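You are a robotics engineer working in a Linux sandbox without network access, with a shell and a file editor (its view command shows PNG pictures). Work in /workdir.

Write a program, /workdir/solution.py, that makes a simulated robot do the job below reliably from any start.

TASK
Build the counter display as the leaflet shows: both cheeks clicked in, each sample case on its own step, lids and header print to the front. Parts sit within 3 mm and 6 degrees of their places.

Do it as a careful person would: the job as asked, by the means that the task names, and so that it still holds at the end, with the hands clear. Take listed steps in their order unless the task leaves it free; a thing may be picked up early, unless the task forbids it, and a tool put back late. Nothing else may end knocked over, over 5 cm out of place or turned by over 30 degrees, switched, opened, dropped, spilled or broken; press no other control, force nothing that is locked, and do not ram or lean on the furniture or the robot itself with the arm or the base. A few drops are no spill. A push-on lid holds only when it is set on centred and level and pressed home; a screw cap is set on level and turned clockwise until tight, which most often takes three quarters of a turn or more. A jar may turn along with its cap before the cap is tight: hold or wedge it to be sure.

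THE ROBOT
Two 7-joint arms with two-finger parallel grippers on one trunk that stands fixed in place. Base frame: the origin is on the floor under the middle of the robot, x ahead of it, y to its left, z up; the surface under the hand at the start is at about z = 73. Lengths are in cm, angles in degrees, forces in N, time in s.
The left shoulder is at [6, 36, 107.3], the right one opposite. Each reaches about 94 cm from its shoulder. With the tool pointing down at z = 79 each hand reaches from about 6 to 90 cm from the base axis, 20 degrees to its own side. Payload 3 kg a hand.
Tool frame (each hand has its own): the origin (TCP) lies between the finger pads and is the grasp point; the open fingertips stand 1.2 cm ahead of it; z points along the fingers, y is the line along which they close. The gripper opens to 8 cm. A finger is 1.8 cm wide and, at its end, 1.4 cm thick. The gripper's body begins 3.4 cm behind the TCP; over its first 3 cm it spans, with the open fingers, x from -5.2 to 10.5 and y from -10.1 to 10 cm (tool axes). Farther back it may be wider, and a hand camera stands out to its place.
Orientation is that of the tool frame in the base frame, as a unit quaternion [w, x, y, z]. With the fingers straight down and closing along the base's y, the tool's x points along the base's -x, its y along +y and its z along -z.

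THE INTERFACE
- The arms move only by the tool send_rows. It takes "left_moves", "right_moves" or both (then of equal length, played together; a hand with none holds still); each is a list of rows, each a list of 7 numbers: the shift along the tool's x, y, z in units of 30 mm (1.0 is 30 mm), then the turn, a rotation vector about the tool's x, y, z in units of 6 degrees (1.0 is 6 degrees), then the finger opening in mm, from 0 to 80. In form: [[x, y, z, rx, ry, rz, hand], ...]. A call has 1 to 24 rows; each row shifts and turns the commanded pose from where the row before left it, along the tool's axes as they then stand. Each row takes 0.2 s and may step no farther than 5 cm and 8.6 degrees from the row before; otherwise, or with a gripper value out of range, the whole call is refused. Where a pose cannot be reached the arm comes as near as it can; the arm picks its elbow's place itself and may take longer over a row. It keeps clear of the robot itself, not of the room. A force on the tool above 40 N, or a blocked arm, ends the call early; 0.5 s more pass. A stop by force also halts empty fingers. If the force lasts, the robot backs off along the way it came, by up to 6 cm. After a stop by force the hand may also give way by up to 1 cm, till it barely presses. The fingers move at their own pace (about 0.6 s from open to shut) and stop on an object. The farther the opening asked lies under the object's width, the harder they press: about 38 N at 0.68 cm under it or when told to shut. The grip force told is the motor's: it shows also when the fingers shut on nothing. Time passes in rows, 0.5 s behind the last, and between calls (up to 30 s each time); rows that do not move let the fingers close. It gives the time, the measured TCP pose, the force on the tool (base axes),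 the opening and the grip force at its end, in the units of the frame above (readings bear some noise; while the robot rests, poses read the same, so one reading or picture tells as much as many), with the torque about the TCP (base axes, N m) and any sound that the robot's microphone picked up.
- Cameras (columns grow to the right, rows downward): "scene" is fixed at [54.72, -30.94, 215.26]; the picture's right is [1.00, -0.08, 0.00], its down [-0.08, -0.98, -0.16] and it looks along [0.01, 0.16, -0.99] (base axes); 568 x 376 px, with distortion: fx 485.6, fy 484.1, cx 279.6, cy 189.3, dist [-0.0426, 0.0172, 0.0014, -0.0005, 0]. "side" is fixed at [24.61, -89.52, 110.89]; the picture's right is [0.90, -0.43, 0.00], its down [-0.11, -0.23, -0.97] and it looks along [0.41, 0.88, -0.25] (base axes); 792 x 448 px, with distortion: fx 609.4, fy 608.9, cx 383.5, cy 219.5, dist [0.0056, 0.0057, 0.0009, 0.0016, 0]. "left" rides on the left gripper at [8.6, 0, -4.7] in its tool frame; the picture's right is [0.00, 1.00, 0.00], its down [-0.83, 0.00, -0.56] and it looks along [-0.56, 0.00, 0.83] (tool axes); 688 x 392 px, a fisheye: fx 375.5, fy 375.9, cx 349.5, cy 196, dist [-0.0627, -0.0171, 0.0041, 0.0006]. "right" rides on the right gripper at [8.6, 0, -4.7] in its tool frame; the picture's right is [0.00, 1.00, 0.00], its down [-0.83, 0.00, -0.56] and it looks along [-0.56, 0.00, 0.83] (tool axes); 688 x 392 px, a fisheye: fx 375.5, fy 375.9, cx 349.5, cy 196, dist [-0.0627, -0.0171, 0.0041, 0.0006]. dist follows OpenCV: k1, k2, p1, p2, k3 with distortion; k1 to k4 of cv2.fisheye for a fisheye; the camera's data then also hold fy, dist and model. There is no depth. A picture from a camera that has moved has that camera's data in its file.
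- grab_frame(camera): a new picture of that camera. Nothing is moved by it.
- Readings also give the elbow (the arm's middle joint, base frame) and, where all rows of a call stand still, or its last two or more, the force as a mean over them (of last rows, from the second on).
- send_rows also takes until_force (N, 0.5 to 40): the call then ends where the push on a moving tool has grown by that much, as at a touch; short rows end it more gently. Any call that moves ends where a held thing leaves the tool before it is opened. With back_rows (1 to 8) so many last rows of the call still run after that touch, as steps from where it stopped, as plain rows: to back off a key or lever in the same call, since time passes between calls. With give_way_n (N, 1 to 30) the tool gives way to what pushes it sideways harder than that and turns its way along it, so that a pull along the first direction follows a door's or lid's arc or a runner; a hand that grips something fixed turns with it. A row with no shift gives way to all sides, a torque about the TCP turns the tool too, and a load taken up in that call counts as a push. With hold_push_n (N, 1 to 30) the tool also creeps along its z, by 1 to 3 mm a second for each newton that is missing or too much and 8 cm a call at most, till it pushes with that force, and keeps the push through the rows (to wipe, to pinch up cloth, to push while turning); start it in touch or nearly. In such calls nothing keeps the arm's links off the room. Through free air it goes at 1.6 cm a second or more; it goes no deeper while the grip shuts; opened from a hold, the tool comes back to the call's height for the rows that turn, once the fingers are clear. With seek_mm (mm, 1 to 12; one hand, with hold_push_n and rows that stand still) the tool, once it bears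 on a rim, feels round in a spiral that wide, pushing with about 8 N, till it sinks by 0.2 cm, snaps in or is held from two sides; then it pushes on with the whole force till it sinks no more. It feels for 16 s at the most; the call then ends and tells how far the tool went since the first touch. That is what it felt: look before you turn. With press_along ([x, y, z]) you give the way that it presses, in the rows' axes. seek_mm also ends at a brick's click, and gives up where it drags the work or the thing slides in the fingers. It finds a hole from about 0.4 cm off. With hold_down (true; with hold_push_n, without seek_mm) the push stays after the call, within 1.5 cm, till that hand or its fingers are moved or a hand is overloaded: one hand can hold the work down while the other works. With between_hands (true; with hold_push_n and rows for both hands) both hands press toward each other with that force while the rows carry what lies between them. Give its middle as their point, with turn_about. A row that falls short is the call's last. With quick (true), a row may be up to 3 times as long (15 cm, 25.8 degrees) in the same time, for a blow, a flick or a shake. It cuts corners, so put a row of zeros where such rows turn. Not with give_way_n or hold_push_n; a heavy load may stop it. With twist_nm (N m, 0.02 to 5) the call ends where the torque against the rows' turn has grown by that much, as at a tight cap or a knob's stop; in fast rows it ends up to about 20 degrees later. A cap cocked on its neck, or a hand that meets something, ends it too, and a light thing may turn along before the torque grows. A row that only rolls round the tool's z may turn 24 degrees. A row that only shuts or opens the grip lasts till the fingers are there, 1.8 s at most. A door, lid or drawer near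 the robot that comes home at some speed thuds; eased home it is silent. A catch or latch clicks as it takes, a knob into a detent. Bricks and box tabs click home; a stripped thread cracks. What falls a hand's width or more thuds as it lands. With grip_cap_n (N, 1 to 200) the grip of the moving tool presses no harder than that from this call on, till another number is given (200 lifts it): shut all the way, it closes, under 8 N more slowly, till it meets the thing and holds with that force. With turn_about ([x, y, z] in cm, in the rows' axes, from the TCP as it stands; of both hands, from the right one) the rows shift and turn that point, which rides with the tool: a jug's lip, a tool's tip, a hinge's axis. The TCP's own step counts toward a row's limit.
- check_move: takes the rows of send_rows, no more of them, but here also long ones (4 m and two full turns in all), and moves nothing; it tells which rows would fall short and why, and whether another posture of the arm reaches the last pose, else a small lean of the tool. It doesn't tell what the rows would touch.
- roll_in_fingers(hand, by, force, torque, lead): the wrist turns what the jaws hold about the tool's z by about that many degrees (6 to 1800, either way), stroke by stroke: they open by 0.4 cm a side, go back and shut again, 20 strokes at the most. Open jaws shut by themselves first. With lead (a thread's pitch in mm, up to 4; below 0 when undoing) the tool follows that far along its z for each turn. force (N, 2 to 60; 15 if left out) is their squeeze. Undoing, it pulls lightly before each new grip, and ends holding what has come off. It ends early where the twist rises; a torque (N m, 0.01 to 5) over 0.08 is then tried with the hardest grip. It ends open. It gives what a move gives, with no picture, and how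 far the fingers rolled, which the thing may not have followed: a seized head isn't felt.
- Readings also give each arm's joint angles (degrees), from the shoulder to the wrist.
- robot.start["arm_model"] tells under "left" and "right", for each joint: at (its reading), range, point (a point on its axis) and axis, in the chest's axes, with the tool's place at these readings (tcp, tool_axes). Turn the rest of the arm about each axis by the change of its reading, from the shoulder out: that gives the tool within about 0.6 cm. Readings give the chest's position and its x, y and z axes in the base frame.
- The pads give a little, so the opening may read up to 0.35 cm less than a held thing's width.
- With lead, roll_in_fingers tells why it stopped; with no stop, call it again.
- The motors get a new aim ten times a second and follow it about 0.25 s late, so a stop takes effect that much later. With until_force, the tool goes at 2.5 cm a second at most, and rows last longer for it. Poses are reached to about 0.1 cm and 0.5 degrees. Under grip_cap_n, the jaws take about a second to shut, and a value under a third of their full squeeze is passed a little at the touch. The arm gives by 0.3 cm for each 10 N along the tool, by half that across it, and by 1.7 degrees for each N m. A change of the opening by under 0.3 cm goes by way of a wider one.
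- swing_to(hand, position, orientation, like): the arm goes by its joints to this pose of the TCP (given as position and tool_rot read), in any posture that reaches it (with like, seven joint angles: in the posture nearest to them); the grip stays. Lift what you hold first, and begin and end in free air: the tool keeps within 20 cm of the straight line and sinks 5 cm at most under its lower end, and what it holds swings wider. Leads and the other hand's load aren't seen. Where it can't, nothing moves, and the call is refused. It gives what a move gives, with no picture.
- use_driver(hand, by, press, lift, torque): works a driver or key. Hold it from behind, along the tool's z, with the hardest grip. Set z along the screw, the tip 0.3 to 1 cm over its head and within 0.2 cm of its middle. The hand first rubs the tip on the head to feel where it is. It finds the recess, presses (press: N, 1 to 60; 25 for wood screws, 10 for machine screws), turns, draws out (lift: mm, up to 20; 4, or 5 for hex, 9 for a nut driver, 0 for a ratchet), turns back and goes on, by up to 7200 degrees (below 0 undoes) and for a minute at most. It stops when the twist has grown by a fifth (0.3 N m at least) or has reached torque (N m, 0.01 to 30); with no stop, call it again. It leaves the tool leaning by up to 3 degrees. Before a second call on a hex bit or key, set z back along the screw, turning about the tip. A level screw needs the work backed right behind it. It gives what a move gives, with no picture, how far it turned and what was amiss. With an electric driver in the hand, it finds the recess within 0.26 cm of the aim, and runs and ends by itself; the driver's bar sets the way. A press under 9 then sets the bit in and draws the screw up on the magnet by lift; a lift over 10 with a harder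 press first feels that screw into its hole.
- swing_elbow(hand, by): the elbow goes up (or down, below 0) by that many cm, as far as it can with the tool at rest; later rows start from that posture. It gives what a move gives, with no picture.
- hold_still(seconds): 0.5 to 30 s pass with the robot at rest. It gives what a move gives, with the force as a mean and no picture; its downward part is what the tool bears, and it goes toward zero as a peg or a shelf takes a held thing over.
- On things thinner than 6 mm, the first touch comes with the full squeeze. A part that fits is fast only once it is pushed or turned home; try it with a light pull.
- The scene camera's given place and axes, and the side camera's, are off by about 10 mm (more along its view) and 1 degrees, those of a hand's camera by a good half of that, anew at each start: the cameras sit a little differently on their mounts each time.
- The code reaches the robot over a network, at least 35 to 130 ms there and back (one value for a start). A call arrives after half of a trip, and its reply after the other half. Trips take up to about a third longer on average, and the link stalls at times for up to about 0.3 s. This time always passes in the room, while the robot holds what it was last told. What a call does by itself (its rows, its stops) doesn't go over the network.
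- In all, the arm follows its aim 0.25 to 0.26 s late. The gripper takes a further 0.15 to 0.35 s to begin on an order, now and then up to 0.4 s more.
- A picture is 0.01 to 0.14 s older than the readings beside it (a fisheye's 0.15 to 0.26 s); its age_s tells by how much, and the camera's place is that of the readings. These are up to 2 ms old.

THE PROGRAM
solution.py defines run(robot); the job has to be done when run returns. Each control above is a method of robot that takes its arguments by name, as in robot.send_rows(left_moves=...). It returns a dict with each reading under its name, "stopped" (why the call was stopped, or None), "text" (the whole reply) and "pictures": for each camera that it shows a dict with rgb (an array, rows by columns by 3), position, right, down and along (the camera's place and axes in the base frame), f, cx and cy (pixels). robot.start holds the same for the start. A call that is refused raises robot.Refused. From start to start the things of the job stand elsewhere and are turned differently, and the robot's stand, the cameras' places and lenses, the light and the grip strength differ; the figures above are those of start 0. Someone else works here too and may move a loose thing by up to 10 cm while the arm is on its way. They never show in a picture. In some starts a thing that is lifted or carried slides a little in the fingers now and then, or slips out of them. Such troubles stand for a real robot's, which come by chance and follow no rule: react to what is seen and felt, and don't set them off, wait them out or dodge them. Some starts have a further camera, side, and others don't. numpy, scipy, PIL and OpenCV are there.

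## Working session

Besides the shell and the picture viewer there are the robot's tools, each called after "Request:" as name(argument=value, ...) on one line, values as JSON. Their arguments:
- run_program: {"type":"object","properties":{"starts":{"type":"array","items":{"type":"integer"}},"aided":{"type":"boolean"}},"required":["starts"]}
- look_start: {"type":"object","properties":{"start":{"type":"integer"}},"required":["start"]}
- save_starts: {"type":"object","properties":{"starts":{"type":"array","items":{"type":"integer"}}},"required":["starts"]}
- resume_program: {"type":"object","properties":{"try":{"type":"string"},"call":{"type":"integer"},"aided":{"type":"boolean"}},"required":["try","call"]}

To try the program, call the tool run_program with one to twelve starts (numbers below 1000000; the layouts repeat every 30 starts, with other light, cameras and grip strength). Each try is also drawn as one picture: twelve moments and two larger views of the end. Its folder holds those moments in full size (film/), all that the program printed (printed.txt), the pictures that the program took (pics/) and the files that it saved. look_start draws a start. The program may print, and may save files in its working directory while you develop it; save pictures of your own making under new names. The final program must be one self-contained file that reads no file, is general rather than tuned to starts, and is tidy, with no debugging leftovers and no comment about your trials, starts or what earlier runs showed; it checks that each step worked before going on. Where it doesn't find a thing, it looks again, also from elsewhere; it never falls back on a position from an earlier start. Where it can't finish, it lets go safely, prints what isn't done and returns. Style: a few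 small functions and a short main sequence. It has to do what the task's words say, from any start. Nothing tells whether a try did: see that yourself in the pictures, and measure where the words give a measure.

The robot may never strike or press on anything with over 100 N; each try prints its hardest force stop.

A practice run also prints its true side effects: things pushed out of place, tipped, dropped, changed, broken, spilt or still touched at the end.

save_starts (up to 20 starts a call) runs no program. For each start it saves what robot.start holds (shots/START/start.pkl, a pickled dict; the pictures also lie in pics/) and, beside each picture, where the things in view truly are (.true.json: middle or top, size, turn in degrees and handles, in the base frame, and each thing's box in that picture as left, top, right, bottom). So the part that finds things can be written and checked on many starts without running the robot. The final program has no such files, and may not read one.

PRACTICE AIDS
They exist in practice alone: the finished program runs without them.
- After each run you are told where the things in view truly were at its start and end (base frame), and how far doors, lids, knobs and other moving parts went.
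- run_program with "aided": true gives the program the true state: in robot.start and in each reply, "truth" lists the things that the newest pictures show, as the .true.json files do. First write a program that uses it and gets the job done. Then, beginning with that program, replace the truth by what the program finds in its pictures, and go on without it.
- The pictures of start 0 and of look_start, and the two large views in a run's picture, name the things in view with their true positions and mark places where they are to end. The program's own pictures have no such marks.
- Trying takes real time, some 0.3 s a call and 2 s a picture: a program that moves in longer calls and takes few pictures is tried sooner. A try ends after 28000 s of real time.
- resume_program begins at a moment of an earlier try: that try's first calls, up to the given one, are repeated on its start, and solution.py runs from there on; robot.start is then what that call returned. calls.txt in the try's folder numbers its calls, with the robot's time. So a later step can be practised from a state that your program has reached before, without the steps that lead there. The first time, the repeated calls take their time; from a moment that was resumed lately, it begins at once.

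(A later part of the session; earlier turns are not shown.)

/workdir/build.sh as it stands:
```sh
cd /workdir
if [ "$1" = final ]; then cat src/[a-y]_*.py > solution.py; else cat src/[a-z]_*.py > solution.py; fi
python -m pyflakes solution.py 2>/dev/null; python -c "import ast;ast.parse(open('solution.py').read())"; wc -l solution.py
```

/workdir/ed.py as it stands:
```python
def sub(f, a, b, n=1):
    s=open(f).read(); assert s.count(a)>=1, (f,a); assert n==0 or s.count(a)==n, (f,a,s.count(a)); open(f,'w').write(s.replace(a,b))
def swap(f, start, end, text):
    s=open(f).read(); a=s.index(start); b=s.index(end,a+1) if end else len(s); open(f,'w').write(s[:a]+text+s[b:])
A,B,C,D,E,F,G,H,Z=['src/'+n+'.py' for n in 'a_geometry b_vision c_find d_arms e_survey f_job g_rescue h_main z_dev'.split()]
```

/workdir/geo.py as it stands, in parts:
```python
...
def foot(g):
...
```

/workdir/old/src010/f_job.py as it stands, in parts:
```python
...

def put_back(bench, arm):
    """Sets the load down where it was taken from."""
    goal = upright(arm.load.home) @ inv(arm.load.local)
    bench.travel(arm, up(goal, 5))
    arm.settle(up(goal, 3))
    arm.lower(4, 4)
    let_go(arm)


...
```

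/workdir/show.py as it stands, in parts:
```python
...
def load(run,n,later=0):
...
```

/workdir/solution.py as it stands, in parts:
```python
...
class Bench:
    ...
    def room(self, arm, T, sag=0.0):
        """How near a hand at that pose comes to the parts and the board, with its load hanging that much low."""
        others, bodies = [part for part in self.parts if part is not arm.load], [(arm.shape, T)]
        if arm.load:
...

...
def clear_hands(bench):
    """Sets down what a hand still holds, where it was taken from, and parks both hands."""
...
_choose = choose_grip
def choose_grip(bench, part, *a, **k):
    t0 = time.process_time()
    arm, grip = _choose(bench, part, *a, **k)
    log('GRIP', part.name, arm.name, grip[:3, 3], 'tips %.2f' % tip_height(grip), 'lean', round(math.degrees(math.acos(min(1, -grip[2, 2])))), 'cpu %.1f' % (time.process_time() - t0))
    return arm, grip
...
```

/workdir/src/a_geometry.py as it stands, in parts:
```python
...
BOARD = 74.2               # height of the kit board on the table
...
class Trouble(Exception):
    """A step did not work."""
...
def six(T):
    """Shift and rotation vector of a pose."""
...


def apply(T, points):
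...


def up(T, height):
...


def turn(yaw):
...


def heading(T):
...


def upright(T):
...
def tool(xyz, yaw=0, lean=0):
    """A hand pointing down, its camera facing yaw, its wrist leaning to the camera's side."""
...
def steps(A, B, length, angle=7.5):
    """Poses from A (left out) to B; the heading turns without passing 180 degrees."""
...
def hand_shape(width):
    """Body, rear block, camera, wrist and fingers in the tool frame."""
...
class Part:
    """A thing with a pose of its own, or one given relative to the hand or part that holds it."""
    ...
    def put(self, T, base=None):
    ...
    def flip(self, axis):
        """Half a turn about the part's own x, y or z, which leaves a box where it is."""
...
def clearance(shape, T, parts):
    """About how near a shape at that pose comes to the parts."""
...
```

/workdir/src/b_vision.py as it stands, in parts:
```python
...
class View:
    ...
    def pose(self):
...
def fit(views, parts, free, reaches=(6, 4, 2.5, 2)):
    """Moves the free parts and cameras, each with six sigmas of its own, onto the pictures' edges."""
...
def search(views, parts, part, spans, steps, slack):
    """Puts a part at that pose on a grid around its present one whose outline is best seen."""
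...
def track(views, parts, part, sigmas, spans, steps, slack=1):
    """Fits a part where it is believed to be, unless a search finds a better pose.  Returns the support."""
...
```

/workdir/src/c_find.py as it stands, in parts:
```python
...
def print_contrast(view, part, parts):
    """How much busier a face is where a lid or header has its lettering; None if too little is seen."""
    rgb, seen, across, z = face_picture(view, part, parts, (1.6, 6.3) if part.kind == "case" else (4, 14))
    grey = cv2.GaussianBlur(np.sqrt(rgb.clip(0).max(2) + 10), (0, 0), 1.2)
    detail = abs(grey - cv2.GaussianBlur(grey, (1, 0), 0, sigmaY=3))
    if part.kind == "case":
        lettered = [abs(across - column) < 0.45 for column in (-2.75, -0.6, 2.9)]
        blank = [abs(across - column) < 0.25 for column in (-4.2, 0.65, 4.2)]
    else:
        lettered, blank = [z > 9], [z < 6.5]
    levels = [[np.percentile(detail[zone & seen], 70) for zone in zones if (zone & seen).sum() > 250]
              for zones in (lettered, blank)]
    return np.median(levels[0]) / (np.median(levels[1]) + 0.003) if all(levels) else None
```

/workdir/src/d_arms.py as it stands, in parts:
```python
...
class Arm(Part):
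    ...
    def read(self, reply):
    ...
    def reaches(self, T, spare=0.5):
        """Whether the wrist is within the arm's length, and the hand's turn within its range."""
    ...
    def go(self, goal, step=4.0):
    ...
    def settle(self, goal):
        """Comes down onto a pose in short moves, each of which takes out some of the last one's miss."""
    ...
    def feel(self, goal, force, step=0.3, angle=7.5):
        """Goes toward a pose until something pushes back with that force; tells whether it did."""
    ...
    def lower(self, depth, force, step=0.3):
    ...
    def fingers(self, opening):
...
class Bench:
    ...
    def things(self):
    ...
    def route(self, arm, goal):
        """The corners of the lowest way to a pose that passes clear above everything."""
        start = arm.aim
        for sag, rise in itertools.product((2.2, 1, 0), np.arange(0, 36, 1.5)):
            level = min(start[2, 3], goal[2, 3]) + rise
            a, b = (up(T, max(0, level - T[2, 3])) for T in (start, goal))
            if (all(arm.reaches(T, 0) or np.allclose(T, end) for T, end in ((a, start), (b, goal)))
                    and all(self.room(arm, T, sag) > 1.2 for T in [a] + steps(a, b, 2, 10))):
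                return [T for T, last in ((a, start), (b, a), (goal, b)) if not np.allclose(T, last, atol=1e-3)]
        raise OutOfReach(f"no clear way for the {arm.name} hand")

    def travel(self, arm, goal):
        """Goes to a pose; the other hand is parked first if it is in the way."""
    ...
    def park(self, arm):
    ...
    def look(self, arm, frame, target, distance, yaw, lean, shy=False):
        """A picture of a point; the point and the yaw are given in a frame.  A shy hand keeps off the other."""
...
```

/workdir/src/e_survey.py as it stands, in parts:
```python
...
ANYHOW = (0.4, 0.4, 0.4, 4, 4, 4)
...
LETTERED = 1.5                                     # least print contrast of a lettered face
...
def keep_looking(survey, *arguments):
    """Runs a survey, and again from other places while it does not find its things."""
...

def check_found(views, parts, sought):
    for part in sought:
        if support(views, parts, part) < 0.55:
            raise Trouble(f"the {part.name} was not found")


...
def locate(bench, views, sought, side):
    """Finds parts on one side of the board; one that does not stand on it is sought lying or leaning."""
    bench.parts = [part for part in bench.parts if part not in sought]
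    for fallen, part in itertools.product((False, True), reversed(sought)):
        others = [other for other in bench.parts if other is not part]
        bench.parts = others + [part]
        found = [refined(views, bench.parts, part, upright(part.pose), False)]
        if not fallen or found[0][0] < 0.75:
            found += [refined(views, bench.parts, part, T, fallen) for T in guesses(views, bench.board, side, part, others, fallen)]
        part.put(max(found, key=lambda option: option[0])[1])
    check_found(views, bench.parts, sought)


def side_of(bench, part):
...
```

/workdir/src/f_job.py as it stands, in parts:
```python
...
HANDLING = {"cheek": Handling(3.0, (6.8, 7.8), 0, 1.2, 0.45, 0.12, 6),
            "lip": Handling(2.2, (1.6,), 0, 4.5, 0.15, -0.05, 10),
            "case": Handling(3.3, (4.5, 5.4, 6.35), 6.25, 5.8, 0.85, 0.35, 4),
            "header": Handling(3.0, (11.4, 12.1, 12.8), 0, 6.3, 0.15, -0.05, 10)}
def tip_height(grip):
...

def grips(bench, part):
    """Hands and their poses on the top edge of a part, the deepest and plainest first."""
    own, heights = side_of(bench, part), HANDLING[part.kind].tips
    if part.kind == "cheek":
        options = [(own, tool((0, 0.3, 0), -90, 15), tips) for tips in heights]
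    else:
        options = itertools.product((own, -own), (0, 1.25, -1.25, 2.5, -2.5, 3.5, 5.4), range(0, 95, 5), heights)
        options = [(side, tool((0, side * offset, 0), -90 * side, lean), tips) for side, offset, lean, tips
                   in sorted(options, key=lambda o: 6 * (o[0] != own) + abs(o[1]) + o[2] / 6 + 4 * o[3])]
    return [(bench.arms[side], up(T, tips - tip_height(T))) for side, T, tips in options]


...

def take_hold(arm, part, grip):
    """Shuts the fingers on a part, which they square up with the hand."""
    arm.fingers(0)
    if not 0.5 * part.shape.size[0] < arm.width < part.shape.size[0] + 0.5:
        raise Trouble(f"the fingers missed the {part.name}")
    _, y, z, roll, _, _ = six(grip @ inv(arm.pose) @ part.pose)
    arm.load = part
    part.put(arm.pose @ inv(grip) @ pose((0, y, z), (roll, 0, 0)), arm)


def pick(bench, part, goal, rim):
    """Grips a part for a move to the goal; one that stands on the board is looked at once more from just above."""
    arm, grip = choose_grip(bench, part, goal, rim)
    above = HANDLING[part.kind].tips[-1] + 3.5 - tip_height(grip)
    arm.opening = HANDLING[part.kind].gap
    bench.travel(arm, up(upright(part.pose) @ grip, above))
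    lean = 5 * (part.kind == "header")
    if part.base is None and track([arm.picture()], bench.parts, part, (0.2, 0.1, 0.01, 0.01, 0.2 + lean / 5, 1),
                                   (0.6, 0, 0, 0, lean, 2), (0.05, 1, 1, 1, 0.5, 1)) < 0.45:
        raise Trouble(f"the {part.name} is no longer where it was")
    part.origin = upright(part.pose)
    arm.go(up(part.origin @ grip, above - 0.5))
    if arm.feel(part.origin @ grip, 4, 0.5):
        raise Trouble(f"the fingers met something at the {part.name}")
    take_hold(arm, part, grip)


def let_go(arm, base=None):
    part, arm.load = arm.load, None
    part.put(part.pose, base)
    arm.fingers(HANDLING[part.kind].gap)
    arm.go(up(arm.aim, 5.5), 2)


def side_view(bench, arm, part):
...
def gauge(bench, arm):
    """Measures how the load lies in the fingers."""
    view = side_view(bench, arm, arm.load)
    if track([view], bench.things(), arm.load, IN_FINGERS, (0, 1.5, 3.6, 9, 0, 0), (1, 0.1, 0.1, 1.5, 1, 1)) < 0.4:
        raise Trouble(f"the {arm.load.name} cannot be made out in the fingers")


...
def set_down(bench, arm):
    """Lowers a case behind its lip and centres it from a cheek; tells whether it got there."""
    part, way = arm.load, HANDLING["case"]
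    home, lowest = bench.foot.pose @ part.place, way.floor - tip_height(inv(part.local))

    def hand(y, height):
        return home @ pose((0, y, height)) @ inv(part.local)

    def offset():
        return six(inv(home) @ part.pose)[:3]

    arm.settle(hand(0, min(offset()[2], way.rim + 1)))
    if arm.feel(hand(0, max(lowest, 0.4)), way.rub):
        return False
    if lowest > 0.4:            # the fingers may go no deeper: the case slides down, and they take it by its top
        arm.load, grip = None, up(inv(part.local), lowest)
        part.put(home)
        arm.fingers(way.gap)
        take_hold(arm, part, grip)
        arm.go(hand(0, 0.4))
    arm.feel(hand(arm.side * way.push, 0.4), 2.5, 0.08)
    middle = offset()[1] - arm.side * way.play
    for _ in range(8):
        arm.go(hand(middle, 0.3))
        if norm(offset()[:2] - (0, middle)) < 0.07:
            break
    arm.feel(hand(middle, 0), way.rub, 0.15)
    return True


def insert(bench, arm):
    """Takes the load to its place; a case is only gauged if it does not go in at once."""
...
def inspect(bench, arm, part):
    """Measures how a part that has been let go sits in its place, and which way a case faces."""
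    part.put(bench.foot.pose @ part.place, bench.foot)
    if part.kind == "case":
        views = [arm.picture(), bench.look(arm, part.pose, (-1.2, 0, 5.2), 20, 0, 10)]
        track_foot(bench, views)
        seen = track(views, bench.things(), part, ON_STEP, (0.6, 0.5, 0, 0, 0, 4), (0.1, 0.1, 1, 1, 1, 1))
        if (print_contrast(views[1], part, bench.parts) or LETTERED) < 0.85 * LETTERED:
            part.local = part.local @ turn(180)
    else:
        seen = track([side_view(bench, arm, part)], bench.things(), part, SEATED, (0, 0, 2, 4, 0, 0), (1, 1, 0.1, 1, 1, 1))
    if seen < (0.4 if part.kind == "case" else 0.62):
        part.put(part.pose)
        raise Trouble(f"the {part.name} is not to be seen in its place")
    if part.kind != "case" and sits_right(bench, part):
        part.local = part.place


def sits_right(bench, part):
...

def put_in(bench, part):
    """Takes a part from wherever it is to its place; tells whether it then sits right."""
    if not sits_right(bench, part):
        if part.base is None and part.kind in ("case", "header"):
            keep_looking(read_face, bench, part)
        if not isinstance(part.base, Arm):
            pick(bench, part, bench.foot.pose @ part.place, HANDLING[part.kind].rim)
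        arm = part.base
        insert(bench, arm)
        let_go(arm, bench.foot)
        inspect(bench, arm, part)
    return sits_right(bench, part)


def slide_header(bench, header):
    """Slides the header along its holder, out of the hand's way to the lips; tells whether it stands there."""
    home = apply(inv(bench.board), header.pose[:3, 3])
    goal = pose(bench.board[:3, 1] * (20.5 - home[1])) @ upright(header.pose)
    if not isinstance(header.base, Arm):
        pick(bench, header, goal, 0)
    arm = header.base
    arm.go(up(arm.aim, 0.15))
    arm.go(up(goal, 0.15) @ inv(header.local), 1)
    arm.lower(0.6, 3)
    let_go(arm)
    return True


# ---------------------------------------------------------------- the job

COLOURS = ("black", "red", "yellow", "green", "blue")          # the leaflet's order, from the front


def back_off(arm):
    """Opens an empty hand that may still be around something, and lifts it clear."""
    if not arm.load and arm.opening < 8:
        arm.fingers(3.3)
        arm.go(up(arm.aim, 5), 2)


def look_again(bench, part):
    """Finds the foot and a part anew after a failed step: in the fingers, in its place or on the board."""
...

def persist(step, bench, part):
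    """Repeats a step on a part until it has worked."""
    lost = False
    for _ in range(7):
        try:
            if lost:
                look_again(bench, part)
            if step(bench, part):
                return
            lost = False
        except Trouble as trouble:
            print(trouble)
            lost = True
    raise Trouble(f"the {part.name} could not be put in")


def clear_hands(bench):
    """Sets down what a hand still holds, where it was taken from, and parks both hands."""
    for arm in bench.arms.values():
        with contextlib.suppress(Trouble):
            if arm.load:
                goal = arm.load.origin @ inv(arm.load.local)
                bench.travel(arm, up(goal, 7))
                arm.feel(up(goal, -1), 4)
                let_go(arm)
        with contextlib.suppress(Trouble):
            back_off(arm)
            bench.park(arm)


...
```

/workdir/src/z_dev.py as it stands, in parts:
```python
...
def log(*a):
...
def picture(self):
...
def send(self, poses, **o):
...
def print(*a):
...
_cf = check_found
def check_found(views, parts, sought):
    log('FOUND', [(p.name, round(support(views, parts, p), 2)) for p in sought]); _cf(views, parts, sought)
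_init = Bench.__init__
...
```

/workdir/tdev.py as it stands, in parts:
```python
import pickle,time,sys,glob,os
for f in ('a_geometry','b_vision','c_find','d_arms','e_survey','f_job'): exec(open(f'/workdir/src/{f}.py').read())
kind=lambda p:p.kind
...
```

View /workdir/v/a.png

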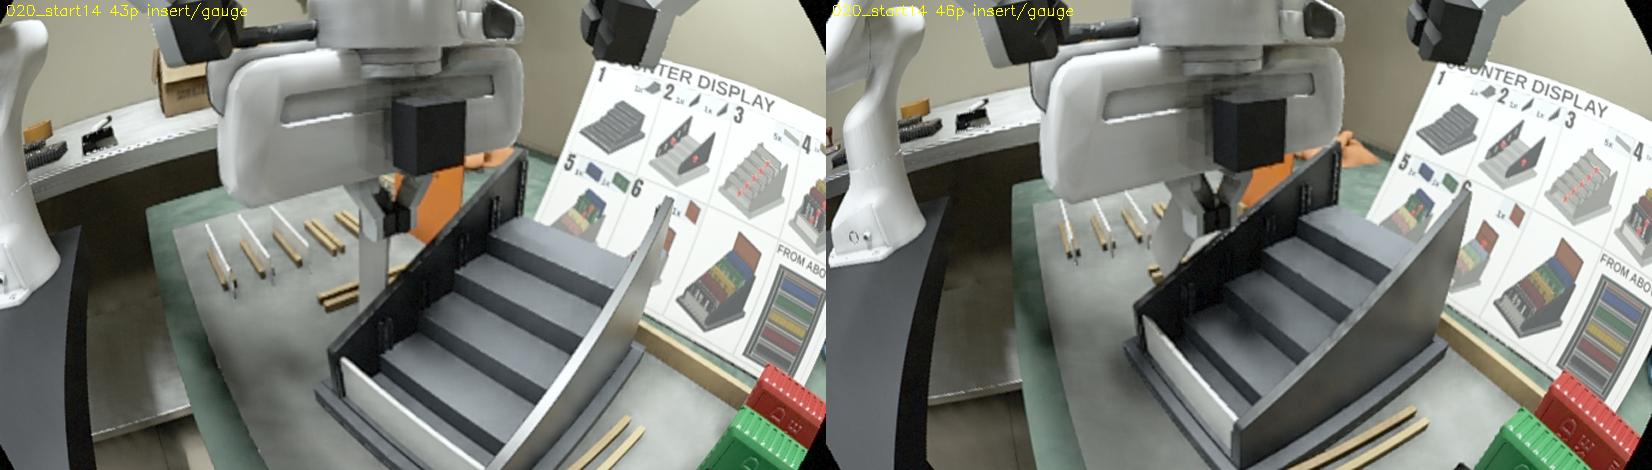

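```bash
cd /workdir && python - <<'EOF'
import glob,re,numpy as np
n=0
for f in sorted(glob.glob('runs/0{}*/log.txt'.format(''))):
    if f[5:8]<'008': continue
    grip=''
    for l in open(f):
        if l.startswith('GRIP'): grip=' '.join(l.split()[1:])[:60]
        if l.startswith('TRACK') and 'gauge' in l and 'foot' not in l:
            n+=1
            m=np.array(re.search(r'moved \[([^]]*)\]',l)[1].split(),float); sup=float(l.split()[-1])
            if abs(m[1:3]).max()>.45 or abs(m[3])>2.5 or sup<.5: print(f[5:-8],m[1:4],sup,grip)
print(n)
EOF
python t26.py '020*'
```

```text
010_start11 [-0.26  0.23 -5.34] 0.82 lip left [0. 2.5 2.9] lean 0 cpu 0.0
010_start11 [-0.24  0.21 -4.83] 0.76 lip left [0. 2.5 2.9] lean 0 cpu 0.0
010_start11 [-0.22  0.32 -5.65] 0.77 lip left [0. 2.5 2.9] lean 0 cpu 0.0
010_start12 [ 0.08 -0.62  0.28] 0.81 red case right [0. 0. 7.45] lean 0 cpu 0.4
010_start12 [ 0.12 -1.54  0.54] 0.79 yellow case right [0. 0. 7.45] lean 0 cpu 1.0
010_start14 [ 0.02 -0.49 -0.49] 0.73 black case right [0. 0. 7.45] lean 0 cpu 1.3
010_start2 [-0.03 -0.46  0.05] 0.85 red case right [0. 0. 7.45] lean 0 cpu 0.6
010_start3 [ 0.12 -0.47  0.98] 0.78 lip left [0. 0. 2.9] lean 0 cpu 0.0
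010_start3 [ 0.   -1.42 -0.66] 0.78 blue case right [0. 0. 7.45] lean 0 cpu 1.0
010_start3 [-0.53 -0.13 -0.12] 0.85 header left [ 0. 3.5 14. ] lean 35 cpu 0.0
011_start12 [-0.04 -2.04  0.1 ] 0.83 right cheek right [0. 0.3 8.19] tips 6.80 lean 15 cpu 0.0
011_start14 [ 0.17 -1.35  0.35] 0.8 right cheek right [0. 0.3 8.19] tips 6.80 lean 15 cpu 0.0
011_start14 [ 0.24 -0.2  -2.95] 0.66 clear lip left [0. 2.5 2.45] tips 1.25 lean 0 cpu 0.1
011_start2 [ 0.04 -1.93 -0.72] 0.8 blue case right [0. 0. 5.7] tips 4.50 lean 0 cpu 0.1
011_start3 [-0.13  0.21 -2.89] 0.81 right cheek right [0. 0.3 8.19] tips 6.80 lean 15 cpu 0.0
013_start12 [ 0.5  -1.64 -0.19] 0.91 header left [ 0. 5.4 12.89] tips 11.40 lean 30 cpu 0.1
013_start19 [ 0.05  0.59 -5.75] 0.74 clear lip left [0. 0. 2.8] tips 1.60 lean 0 cpu 0.0
020_start14 [-1.42 -1.69 -0.79] 0.37 white lip left [0. 2.5 2.8] tips 1.60 lean 0 cpu 0.1
020_start14 [-1.55 -1.76 -1.88] 0.4 white lip left [0. 2.5 2.8] tips 1.60 lean 0 cpu 0.1
020_start14 [-1.16 -1.57 -0.22] 0.42 white lip left [0. 2.5 2.8] tips 1.60 lean 0 cpu 0.1
411
020_start7 green case 77 {((3.8, -26.1, 4.0), -91.0, 0)}
020_start7 green case 86 {((4.0, -23.4, 4.0), -95.0, 0)}
```

```bash
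cd /workdir && python - <<'EOF'
import glob,re,numpy as np,collections
S=collections.defaultdict(list)
for f in sorted(glob.glob('runs/01[13]*/log.txt')+glob.glob('runs/020*/log.txt')):
    for l in open(f):
        if l.startswith('TRACK'):
            w=l.split(); k=l.split(' moved')[0].split()[-1]
            S[w[1].split('/')[-1],k].append(float(w[-1]))
for k,v in sorted(S.items()): print(k,len(v),np.sort(v)[:7],np.median(v))
EOF
cat > t38.py <<'EOF'
from tdev import *
out=pickle.load(open('faces2.pkl','rb'))
def c(f,m):
    rgb,seen,across,z=f; across=across*m
    grey = cv2.GaussianBlur(np.sqrt(rgb.clip(0).max(2) + 10), (0, 0), 1.2)
    detail = abs(grey - cv2.GaussianBlur(grey, (1, 0), 0, sigmaY=3))
    lettered = [abs(across - column) < 0.45 for column in (-2.75, -0.6, 2.9)]
    blank = [abs(across - column) < 0.25 for column in (-4.2, 0.65, 4.2)]
    L=[[np.log(np.percentile(detail[zone & seen], 70)+.003) for zone in zones if (zone & seen).sum() > 250] for zones in (lettered, blank)]
    return np.exp(np.mean(L[0])-np.mean(L[1]))
for tag in ('read_face','inspect'):
  for col in COLOURS: print(tag,col,' '.join('%.1f/%.1f'%(c(o[5],1),c(o[5],-1)) for o in out if tag in o[1] and col in o[2]))
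EOF
python t38.py
```

```text
('gauge', 'case') 9 [0.69 0.73 0.8  0.8  0.8  0.81 0.82] 0.8
('gauge', 'cheek') 67 [0.59 0.61 0.63 0.65 0.66 0.67 0.68] 0.8
('gauge', 'foot') 204 [0.33 0.51 0.68 0.69 0.71 0.72 0.72] 0.88
('gauge', 'header') 18 [0.56 0.76 0.87 0.88 0.88 0.88 0.88] 0.9
('gauge', 'lip') 108 [0.37 0.4  0.42 0.61 0.66 0.68 0.7 ] 0.81
('insert', 'foot') 83 [0.65 0.66 0.7  0.71 0.73 0.73 0.73] 0.84
('inspect', 'case') 107 [0.49 0.5  0.51 0.52 0.53 0.53 0.53] 0.62
('inspect', 'cheek') 45 [0.69 0.72 0.72 0.75 0.77 0.8  0.8 ] 0.86
('inspect', 'foot') 268 [0.59 0.59 0.63 0.66 0.66 0.66 0.67] 0.84
('inspect', 'header') 15 [0.79 0.79 0.8  0.81 0.81 0.86 0.86] 0.87
('inspect', 'lip') 101 [0.57 0.64 0.68 0.68 0.7  0.71 0.71] 0.83
('look_again', 'foot') 74 [0.78 0.81 0.82 0.84 0.84 0.84 0.85] 0.93
('pick', 'case') 95 [0.05 0.07 0.07 0.1  0.13 0.13 0.45] 0.63
('pick', 'cheek') 45 [0.55 0.6  0.61 0.62 0.63 0.64 0.65] 0.7
('pick', 'header') 39 [0.4  0.47 0.71 0.72 0.73 0.74 0.74] 0.89
('pick', 'lip') 118 [0.34 0.36 0.4  0.42 0.43 0.43 0.46] 0.815
('read_face', 'case') 98 [0.39 0.39 0.49 0.51 0.66 0.66 0.68] 0.8
('read_face', 'header') 17 [0.49 0.5  0.59 0.65 0.67 0.68 0.69] 0.69
read_face black 4.7/1.9 6.1/2.1 6.3/1.9 4.1/1.9 5.7/2.0 5.4/1.9 4.3/1.6 8.5/2.3 8.1/2.0 5.0/2.0 3.4/1.6
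read_face red 5.8/1.9 7.6/2.3 8.2/1.9 5.3/2.0 7.6/2.4 6.2/2.2 5.6/2.1 6.1/2.2 6.7/2.6 6.9/2.7 4.9/2.3
read_face yellow 9.2/2.3 9.1/2.4 7.1/2.0 8.6/2.4 7.3/2.4 9.9/2.7 9.7/2.4 7.6/2.4 11.7/3.0 8.0/2.2
read_face green 9.0/2.1 8.7/2.5 5.9/1.8 7.5/2.0 7.8/2.1 6.6/2.1 10.4/2.3 6.9/2.3 6.9/1.8 1.0/1.0 6.9/1.9
read_face blue 10.2/2.6 9.9/2.1 6.2/2.2 8.2/2.1 9.4/2.6 7.9/1.9 11.1/2.1 10.0/2.3 9.4/2.2 7.0/2.5
inspect black 2.8/1.5 4.0/1.8 2.2/1.5 4.0/1.9 3.1/1.6 2.9/1.3 2.9/1.4 2.8/1.5 3.4/1.9 3.1/1.3 2.6/1.5 2.4/1.8 3.9/1.6
inspect red 5.6/1.9 6.5/2.2 6.2/2.2 6.2/2.2 6.8/2.0 7.4/2.2 5.2/1.7 8.3/1.9 7.7/2.8 11.9/2.3 7.7/2.6 3.8/1.8
inspect yellow 6.7/2.0 6.4/2.3 5.0/1.5 5.8/1.4 5.1/1.7 5.8/2.3 6.6/1.6 6.4/2.6 8.8/2.1 7.7/1.9 13.0/2.8 6.6/2.3 4.2/2.3 3.9/1.9
inspect green 6.1/1.8 3.4/1.8 5.2/2.1 2.9/1.6 4.5/2.0 4.4/1.9 5.3/2.1 4.8/1.9 4.9/1.5 5.6/2.1 3.6/1.4 5.1/2.3 6.8/1.7 4.6/2.2 3.2/1.5 4.8/1.9
inspect blue 4.2/2.0 3.2/1.5 4.9/1.6 2.9/1.4 4.9/2.1 4.3/1.8 3.8/2.0 4.9/1.7 3.7/1.5 3.1/1.3 2.3/1.5 2.2/1.5 4.4/2.2 2.2/1.5
```

```bash
cd /workdir && python - <<'EOF'
from ed import *
s=open(F).read(); a=s.index('\n\n# ---------------------------------------------------------------- the job')
open(F,'w').write(s[:a]); open(H,'w').write(s[a:])
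s=open(F).read(); a=s.index('def put_in('); b=s.index('def slide_header')
open(F,'w').write(s[:a]+s[b:])
sub(H,"def back_off(arm):",'''def put_in(bench, part):
    """Takes a part from wherever it is to its place; tells whether it then sits right."""
    if sits_right(bench, part):
        return True
    if part.base is None and lies(part):
        fetch(bench, part)
    elif not isinstance(part.base, Arm):
        if part.base is None and part.kind in ("case", "header"):
            keep_looking(read_face, bench, part)
        pick(bench, part, bench.foot.pose @ part.place, HANDLING[part.kind].rim)
    if part.base.width > part.shape.size[0] + 0.6:
        hand_over(bench, part.base)
    arm = part.base
    insert(bench, arm)
    let_go(arm, bench.foot)
    inspect(bench, arm, part)
    return sits_right(bench, part)


def put_back(bench, arm):
    """Sets the load down where it was taken from."""
    goal = arm.load.origin @ inv(arm.load.local)
    bench.travel(arm, up(goal, 11))
    arm.feel(up(goal, -1), 5)
    let_go(arm)


def back_off(arm):''')
sub(H,"""                goal = arm.load.origin @ inv(arm.load.local)
                bench.travel(arm, up(goal, 7))
                arm.feel(up(goal, -1), 4)
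                let_go(arm)
""","""                put_back(bench, arm)
""")
swap(H,"def persist(","def clear_hands",'''def persist(step, bench, part):
    """Repeats a step on a part until it has worked; a grip with which it fails twice is given up."""
    lost, holders = False, [None]
    for _ in range(9):
        try:
            if lost:
                if isinstance(part.base, Arm) and holders[-2:] == [part.base] * 2:
                    put_back(bench, part.base)
                look_again(bench, part)
            if step(bench, part):
                return
            lost = False
        except Trouble as trouble:
            print(trouble)
            lost, holders = True, holders + [part.base]
    raise Trouble(f"the {part.name} could not be put in")


''')
sub(H,"""        arm.fingers(3.3)
        arm.go(up(arm.aim, 5), 2)""","""        arm.fingers(max(arm.opening, 3.3))
        arm.go(up(arm.aim, 5), 2)""")

sub(C,"""    levels = [[np.percentile(detail[zone & seen], 70) for zone in zones if (zone & seen).sum() > 250]
              for zones in (lettered, blank)]
    return np.median(levels[0]) / (np.median(levels[1]) + 0.003) if all(levels) else None""",
"""    levels = [[math.log(np.percentile(detail[zone & seen], 70) + 0.003) for zone in zones if (zone & seen).sum() > 250]
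              for zones in (lettered, blank)]
    return math.exp(np.mean(levels[0]) - np.mean(levels[1])) if all(levels) else None""")
sub(F,"or LETTERED) < 0.85 * LETTERED:","or LETTERED) < LETTERED:")
sub(E,"""def check_found(views, parts, sought):""","""def check_found(views, parts, sought, least=0.5):""")
sub(E,"< 0.55:\n            raise Trouble(f\"the {part.name} was not found\")","< least:\n            raise Trouble(f\"the {part.name} was not found\")")
sub(E,"""    check_found(views, bench.parts, sought)
""","""    check_found(views, bench.parts, sought, 0.6)
""")
sub(Z,"def check_found(views, parts, sought):","def check_found(views, parts, sought, *a):")
sub(Z,"_cf(views, parts, sought)","_cf(views, parts, sought, *a)")
sub(F,"(1, 0.1, 0.1, 1.5, 1, 1)) < 0.4:","(1, 0.1, 0.1, 1.5, 1, 1)) < 0.5:")
sub(D,"""        start = arm.aim
        for sag, rise in itertools.product((2.2, 1, 0), np.arange(0, 36, 1.5)):""","""        start, sags = arm.aim, (7.5, 2.2, 1, 0) if arm.load and arm.load.kind == "lip" else (2.2, 1, 0)
        for sag, rise in itertools.product(sags, np.arange(0, 36, 1.5)):""")
sub(D,'''"""The corners of the lowest way to a pose that passes clear above everything."""''','''"""The corners of the lowest way to a pose that is clear, also if the load slides or a lip swings down."""''')

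swap(F,"def grips(","def take_hold",'''def stance(part):
    """The pose that a hand goes by; a part that leans but little is drawn upright by the fingers."""
    return upright(part.pose) if abs(part.pose[2, 0]) < 0.1 else part.pose


def grips(bench, part):
    """Hands and their poses on the top edge of a part, the deepest and plainest first."""
    own, heights = side_of(bench, part), HANDLING[part.kind].tips
    if part.kind == "cheek":
        options = [(own, tool((0, 0.3, 0), -90, 15), tips) for tips in heights]
    else:
        options = itertools.product((own, -own), (1, -1), (0, 1.25, -1.25, 2.5, -2.5, 3.5, 5.4), range(0, 95, 5), heights)
        options = [(side, tool((0, side * facing * offset, 0), -90 * side * facing, lean), tips)
                   for side, facing, offset, lean, tips
                   in sorted(options, key=lambda o: 6 * (o[0] != own) - 15 * o[1] + abs(o[2]) + o[3] / 6 + 4 * o[4])]
    return [(bench.arms[side], up(T, tips - tip_height(T))) for side, T, tips in options]


def leeway(bench, part, opening, T):
    """How near the open hand comes to the board and the other parts on its way down to a pose."""
    shape, others = hand_shape(opening), [other for other in bench.parts if other is not part]
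    return min(apply(T, shape.points)[:, 2].min() - BOARD, *(clearance(shape, up(T, rise), others) for rise in (0, 2, 5)))


def choose_grip(bench, part, goal, rim, can_take):
    """A hand and grip with which a part can be taken and then let down at the goal."""
    way, options = HANDLING[part.kind], grips(bench, part)
    alone = [Part(part.name, part.shape)]
    for least, height in ((0.2, 3.5), (0.2, 2), (0, 1.5)):
        for arm, grip in options:
            top, end = up(goal @ grip, rim + height), up(goal @ grip, max(0, way.floor - tip_height(grip)))
            if (arm.reaches(top) and arm.reaches(end) and can_take(arm, grip, top[2, 3], least)
                    and clearance(hand_shape(way.gap), grip, alone) > 0.3 and leeway(bench, part, way.gap, end) > least):
                return arm, grip
    raise Trouble(f"no hand can take the {part.name} to its place")


''')
swap(F,"def pick(","def let_go",'''def pick(bench, part, goal, rim):
    """Grips a part for a move to the goal; one that stands on the board is looked at once more from just above."""
    way = HANDLING[part.kind]

    def can_take(arm, grip, level, least):
        T = stance(part) @ grip
        return arm.reaches(T) and arm.reaches(up(T, level - T[2, 3])) and leeway(bench, part, way.gap, T) > least

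    arm, grip = choose_grip(bench, part, goal, rim, can_take)
    above = way.tips[-1] + 3.5 - tip_height(grip)
    arm.opening = way.gap + next((more for more in (1, 0.5) if leeway(bench, part, way.gap + more, stance(part) @ grip) > 0.6), 0)
    bench.travel(arm, stance(part) @ up(grip, above))
    lean = 5 * (part.kind == "header")
    if part.base is None and track([arm.picture()], bench.parts, part, (0.2, 0.1, 0.01, 0.01, 0.2 + lean / 5, 1),
                                   (0.6, 0, 0, 0, lean, 2), (0.05, 1, 1, 1, 0.5, 1)) < 0.42:
        raise Trouble(f"the {part.name} is no longer where it was")
    part.origin = stance(part)
    arm.go(part.origin @ up(grip, above - 0.5))
    if arm.feel(part.origin @ grip, 4, 0.5):
        raise Trouble(f"the fingers met something at the {part.name}")
    take_hold(arm, part, grip)


''')
sub(F,"    arm.fingers(HANDLING[part.kind].gap)\n    arm.go(up(arm.aim, 5.5), 2)","    arm.fingers(min(8, max(HANDLING[part.kind].gap, arm.width + 0.7)))\n    arm.go(up(arm.aim, 5.5), 2)")
sub(F,"""    def hand(y, height):
        return home @ pose((0, y, height)) @ inv(part.local)
""","""    def hand(y, height, x=0.0):
        return home @ pose((x, y, height)) @ inv(part.local)
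""")
sub(F,"arm.settle(hand(0, min(offset()[2], way.rim + 1)))\n    if arm.feel(hand(0, max(lowest, 0.4)), way.rub):","arm.settle(hand(0, min(offset()[2], way.rim + 1), -0.1))\n    if arm.feel(hand(0, max(lowest, 0.4), -0.1), way.rub):")
sub(F,"""        arm.go(hand(middle, 0.3))
        if norm(offset()[:2] - (0, middle)) < 0.07:
            break
    arm.feel(hand(middle, 0), way.rub, 0.15)""","""        arm.go(hand(middle, 0.15, 0.04))
        if norm(offset()[:2] - (0.04, middle)) < 0.08:
            break""")
open(G,'w').write('''

# ---------------------------------------------------------------- a lip or case that has fallen over

# The open fingers only just span a case: the near one pushes it along while the far one is let down behind it.
WEDGE = ((-0.6, -2.5, 6), (-0.6, 0.5, 6), (0.8, 0.4, 5), (1.5, 0.4, 0), (1.8, 1.6, 0))          # push, depth, tilt
MEETING = (56, 0, 103)                                                                         # where the hands meet
LYING = (0.1, 0.3, 0.3, 2, 1, 1)


def lies(part):
    return abs(part.pose[2, 0]) > {"lip": 0.26, "case": 0.8}.get(part.kind, 1)


def lying_frame(part):
    """A frame in the middle of a lying part: y along it, z out of a case's upper face or straight up."""
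    middle = part.pose @ pose((0, 0, part.shape.middle[2]))
    return middle @ pose(rot=(0, 90 * np.sign(middle[2, 0]), 0)) if part.kind == "case" else upright(middle)


def edge_grips(bench, arm, part, frame):
    """Openings and ways down by which a hand can take a lying part by its long edges, near one end."""
    others = bench.rails + [other for other in bench.parts if other is not part]
    hand, options = tool((0, 0, 1.2), -90), []
    ends = [frame @ turn(facing) @ pose((0, offset, 0)) for offset in (3.5, 4.2, 2.8, 5) for facing in (0, 180)]
    if part.kind == "case":
        options = [(8.0, [end @ pose((way * (4 - push), 0, 1.25 - depth), (0, way * tilt, 0)) @ pose((-way * 4.015, 0, 0)) @ hand
                          for push, depth, tilt in WEDGE]) for end in ends for way in (1, -1)]
    else:
        width, drop = 3.8 * abs(part.pose[2, 0]), 1.9 * abs(part.pose[2, 2]) + 0.15
        for depth, end in itertools.product((0.8, 0.4, 0, -0.5, -1), ends):
            tips = max(BOARD + 0.1, (end[2, 3] + (end - frame)[:3, 3] @ part.pose[:3, 1] * part.pose[2, 1]) - drop - depth)
            options.append((round(width + 1.8, 1), [up(end @ hand, 3), up(end @ hand, tips - end[2, 3])]))
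    for opening, path in sorted(options, key=lambda option: abs(heading(option[1][-1]) + 60 * arm.side) > 90):
        if all(arm.reaches(T) and clearance(hand_shape(opening), T, others) > 0.1 for T in path):
            yield opening, path


def read_upper_face(bench, arm, part):
    """Turns the pose of a lying case to match its lid; if that is underneath, the case has kept its ends."""
    if part.pose[:3, 1] @ part.origin[:3, 1] < 0:
        part.put(part.pose @ part.flip(0))
    if part.pose[2, 0] < 0:
        part.put(part.pose @ part.flip(1))
    frame, lying = lying_frame(part), part.pose
    view = bench.look(arm, upright(frame) @ turn(180 * (abs(heading(frame)) > 90)), (0, 0, 1), 19, -90 * arm.side, -20)
    options = [(LETTERED, lying)]
    for axis in (1, 2):
        part.put(lying @ part.flip(axis))
        fit([view], bench.parts, {part: LYING}, (4, 3, 2))
        options.append((print_contrast(view, part, bench.parts) or 0, part.pose))
    part.put(max(options, key=lambda option: option[0])[1])
    fit([view], bench.parts, {part: LYING}, (4, 3, 2))


def drag(bench, arm, part):
    """Draws a lying case, with the fingertips on it, to the nearest spot at which it can be gripped."""
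    frame = upright(lying_frame(part))
    others = bench.rails + [other for other in bench.parts if other is not part]
    hands = [pose((aside, 0, 2.45)) @ tool((0, 0, 0), 180 * (abs(heading(frame)) > 90)) for aside in (0, 1.3, -1.3)]
    for along, across in sorted(itertools.product(range(-14, 15, 2), range(-12, 13, 2)), key=lambda s: abs(s[0]) + abs(s[1])):
        corner, goal = frame @ pose((0, along, 0)), frame @ pose((across, along, 0))
        x, y, _ = apply(inv(bench.board), goal[:3, 3])
        if not (-15 < x < 14 and abs(y) < 40.5 and next(edge_grips(bench, arm, part, goal), None)):
            continue
        path = steps(frame, corner, 0.5) + steps(corner, goal, 0.5)
        if min(clearance(part.shape, T @ inv(frame) @ part.pose, others) for T in path[::2]) < -0.3:
            continue
        for hand in hands:
            if all(arm.reaches(T @ hand) and clearance(hand_shape(5.0), T @ hand, others) > 0.05 for T in path[::2]):
                arm.opening = 5.0
                bench.travel(arm, up(frame @ hand, 1.5))
                arm.lower(2.5, 3)
                arm.send([up(T @ hand, arm.aim[2, 3] - (T @ hand)[2, 3]) for T in path], hold_push_n=6)
                arm.aim = arm.pose
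                arm.go(up(arm.aim, 3))
                return part.put(goal @ inv(frame) @ part.pose)
    raise Trouble(f"the {part.name} lies where the fingers cannot get at it")


def fetch(bench, part):
    """Takes up a lying lip or case by its long edges; a lip that only leans may be drawn upright by that."""
    arm = bench.arms[side_of(bench, part)]
    if part.kind == "case":
        if not next(edge_grips(bench, arm, part, lying_frame(part)), None):
            drag(bench, arm, part)
            view = bench.look(arm, bench.board, apply(inv(bench.board), lying_frame(part)[:3, 3]), 24, -90 * arm.side, -20)
            if track([view], bench.parts, part, LYING, (0, 4, 4, 15, 0, 0), (1, 0.2, 0.2, 3, 1, 1), 3) < 0.55:
                raise Trouble(f"the {part.name} is not where it was drawn to")
        read_upper_face(bench, arm, part)
    frame = lying_frame(part)
    arm.opening, path = next(edge_grips(bench, arm, part, frame), (8.0, None))
    if not path:
        raise Trouble(f"the {part.name} lies where the fingers cannot get at it")
    part.origin = part.pose
    bench.travel(arm, up(path[0], 0.6))
    arm.settle(path[0])
    for T in path[1:]:
        arm.feel(T, 10 if part.kind == "case" else 3, 0.15)
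    arm.fingers(0)
    x = apply(inv(frame), arm.pose[:3, 3])[0]
    if arm.width < 0.15 or (part.kind == "case" and arm.width < 7):
        raise Trouble(f"the fingers missed the {part.name}")
    arm.load = part
    part.put(frame @ pose((x, 0, 0)) @ (inv(frame) @ part.pose if arm.width > 0.9 else pose((0, 0, -1))), arm)


def meeting(giver, grip):
    """The pose of the giving hand at which both hands are equally far from an easy posture."""
    easy = {side: pose(MEETING, (0, -25, 0)) @ tool((0, 0, 0), -90 * side) for side in (1, -1)}
    half = six(inv(easy[giver.side]) @ easy[-giver.side] @ inv(giver.load.local @ grip))[3:] / 2
    return easy[giver.side] @ pose(rot=half), norm(half)


def hand_over(bench, giver):
    """Passes a part that is held by its long edges to the other hand, which takes it by its top."""
    part, taker = giver.load, bench.arms[-giver.side]
    way = HANDLING[part.kind]
    if part.kind == "lip" and inv(part.local)[1, 3] * taker.side > 0:
        part.local = part.local @ part.flip(2)

    def can_take(arm, grip, level, least):
        return (arm is taker and meeting(giver, grip)[1] < 60
                and clearance(hand_shape(way.gap + 1), giver.pose @ part.local @ grip, [giver]) > 1 + 3 * least)

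    grip = choose_grip(bench, part, bench.foot.pose @ part.place, way.rim, can_take)[1]
    bench.park(taker)
    giver.go(up(giver.aim, 2), 0.7)
    bench.travel(giver, meeting(giver, grip)[0])
    taker.opening, views = way.gap + 1, [giver.picture()]
    bench.travel(taker, part.pose @ grip @ pose((12, 0, -9)))
    views.append(taker.picture())
    for _ in range(2):
        if track(views, bench.things(), part, ANYHOW, (1.5, 1, 0.3, 0, 12, 12), (0.15, 0.25, 0.3, 1, 3, 2), 3) < 0.5:
            raise Trouble(f"the {part.name} cannot be made out in the fingers")
        taker.go(part.pose @ up(grip, way.tips[-1] + 3.5 - tip_height(grip)), 2)
        views.append(taker.picture())
    if taker.feel(part.pose @ grip, 4, 0.5):
        taker.go(part.pose @ up(grip, 7), 2)
        raise Trouble(f"the fingers met something at the {part.name}")
    take_hold(taker, part, grip)
    giver.load = None
    giver.fingers(8.0)
    giver.go(giver.aim @ pose((0, 0, -4)), 0.7)
    giver.go(giver.aim @ pose((12, 0, -2)))
    bench.park(giver)
''')
EOF
sed -i "s/'e_survey','f_job')/'e_survey','f_job','g_rescue','h_main')/" tdev.py; sh build.sh
```

```text
1476 solution.py
```

```bash
cd /workdir && python - <<'EOF'
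from ed import *
sub(G,"    giver.fingers(8.0)\n","    giver.fingers(min(8.0, giver.width + 1))\n")
sub(G,"pose((0, 0, -1))), arm)","pose((0, 0, -1.9 * abs(part.pose[2, 2])))), arm)")
sub(G,"part.pose[:3, 1] @ part.origin[:3, 1] < 0","part.pose[:3, 1] @ (bench.board if part.origin is None else part.origin)[:3, 1] < 0")
sub(Z,"def choose_grip(bench, part, *a, **k):","def choose_grip(bench, part, *a, **k):\n    log('WANT', part.name, six(inv(bench.board) @ part.pose))")
EOF
cat > x3.py <<'EOF'

# staged drops
_hover = hover
def hover(bench, arm):
    part = arm.load
    rng = D.setdefault('rng', np.random.default_rng(int(abs(arm.robot.start['right_position'][0] * 100 + arm.robot.start['left_position'][1] * 1000)) + SEED))
    if not getattr(part, 'staged', 0):
        part.staged = 1
        if rng.random() < CHANCE.get(part.kind, 0):
            arm.go(up(arm.aim, rng.uniform(4, 7)), 2)
            T = pose((rng.uniform(-1.5, 1.5), rng.uniform(-4, 3), 0)) @ arm.aim @ pose(rot=(rng.choice((-1, 1)) * rng.uniform(*TILT), 0, rng.uniform(-10, 10)))
            while bench.room(arm, T) < 0.3 and T[2, 3] < 105: T = up(T, 0.5)
            arm.go(T, 2); log('STAGED', part.name, six(inv(bench.board) @ part.pose))
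            arm.fingers(5); arm.go(up(arm.aim, 8)); arm.fingers(0)
    _hover(bench, arm)
_persist = persist
def persist(step, bench, part):
    try:
        _persist(step, bench, part)
    except Trouble as e:
        print('GAVE UP', e)
        clear_hands(bench)
EOF
cat > stage.sh <<'EOF'
cd /workdir; cat src/[a-z]_*.py x3.py > solution.py; echo "$1" >> solution.py; python -m pyflakes solution.py 2>/dev/null; python -c "import ast;ast.parse(open('solution.py').read())"
EOF
sh stage.sh "SEED, CHANCE, TILT = 0, dict(lip=.45, case=.6), (15, 30)"; cat lv.py; python -m pyflakes --version
```

```text
import sys,re
# lv.py run from to [filter-regex]
run=sys.argv[1]; a=int(sys.argv[2]); b=int(sys.argv[3]); f=sys.argv[4] if len(sys.argv)>4 else '.'
n=0
for l in open(f'runs/{run}/log.txt'):
    if l.startswith('pic '): n=int(l.split()[1]); continue
    if not a<=n<=b or re.match(r'  File|Traceback|    [a-z_]{2}|\s*[~^]',l): continue
    l=re.sub(r' +',' ',l.strip()).replace('[ ','[').replace(' ]',']').replace('. ',' ').replace('.]',']').replace('-0 ','0 ').replace('-0]','0]').replace(', ',' ').replace("{'until_force': ",'{').replace('insert/gauge','gauge')
    l=re.sub(r"'stopped in row \d+ \(\w+ hand\): ","'",l)
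    l=re.sub(r'(?<![0-9])0\.','.',l)
    if re.search(f,l): print(n,l[:230])
python3.13: No module named pyflakes
```

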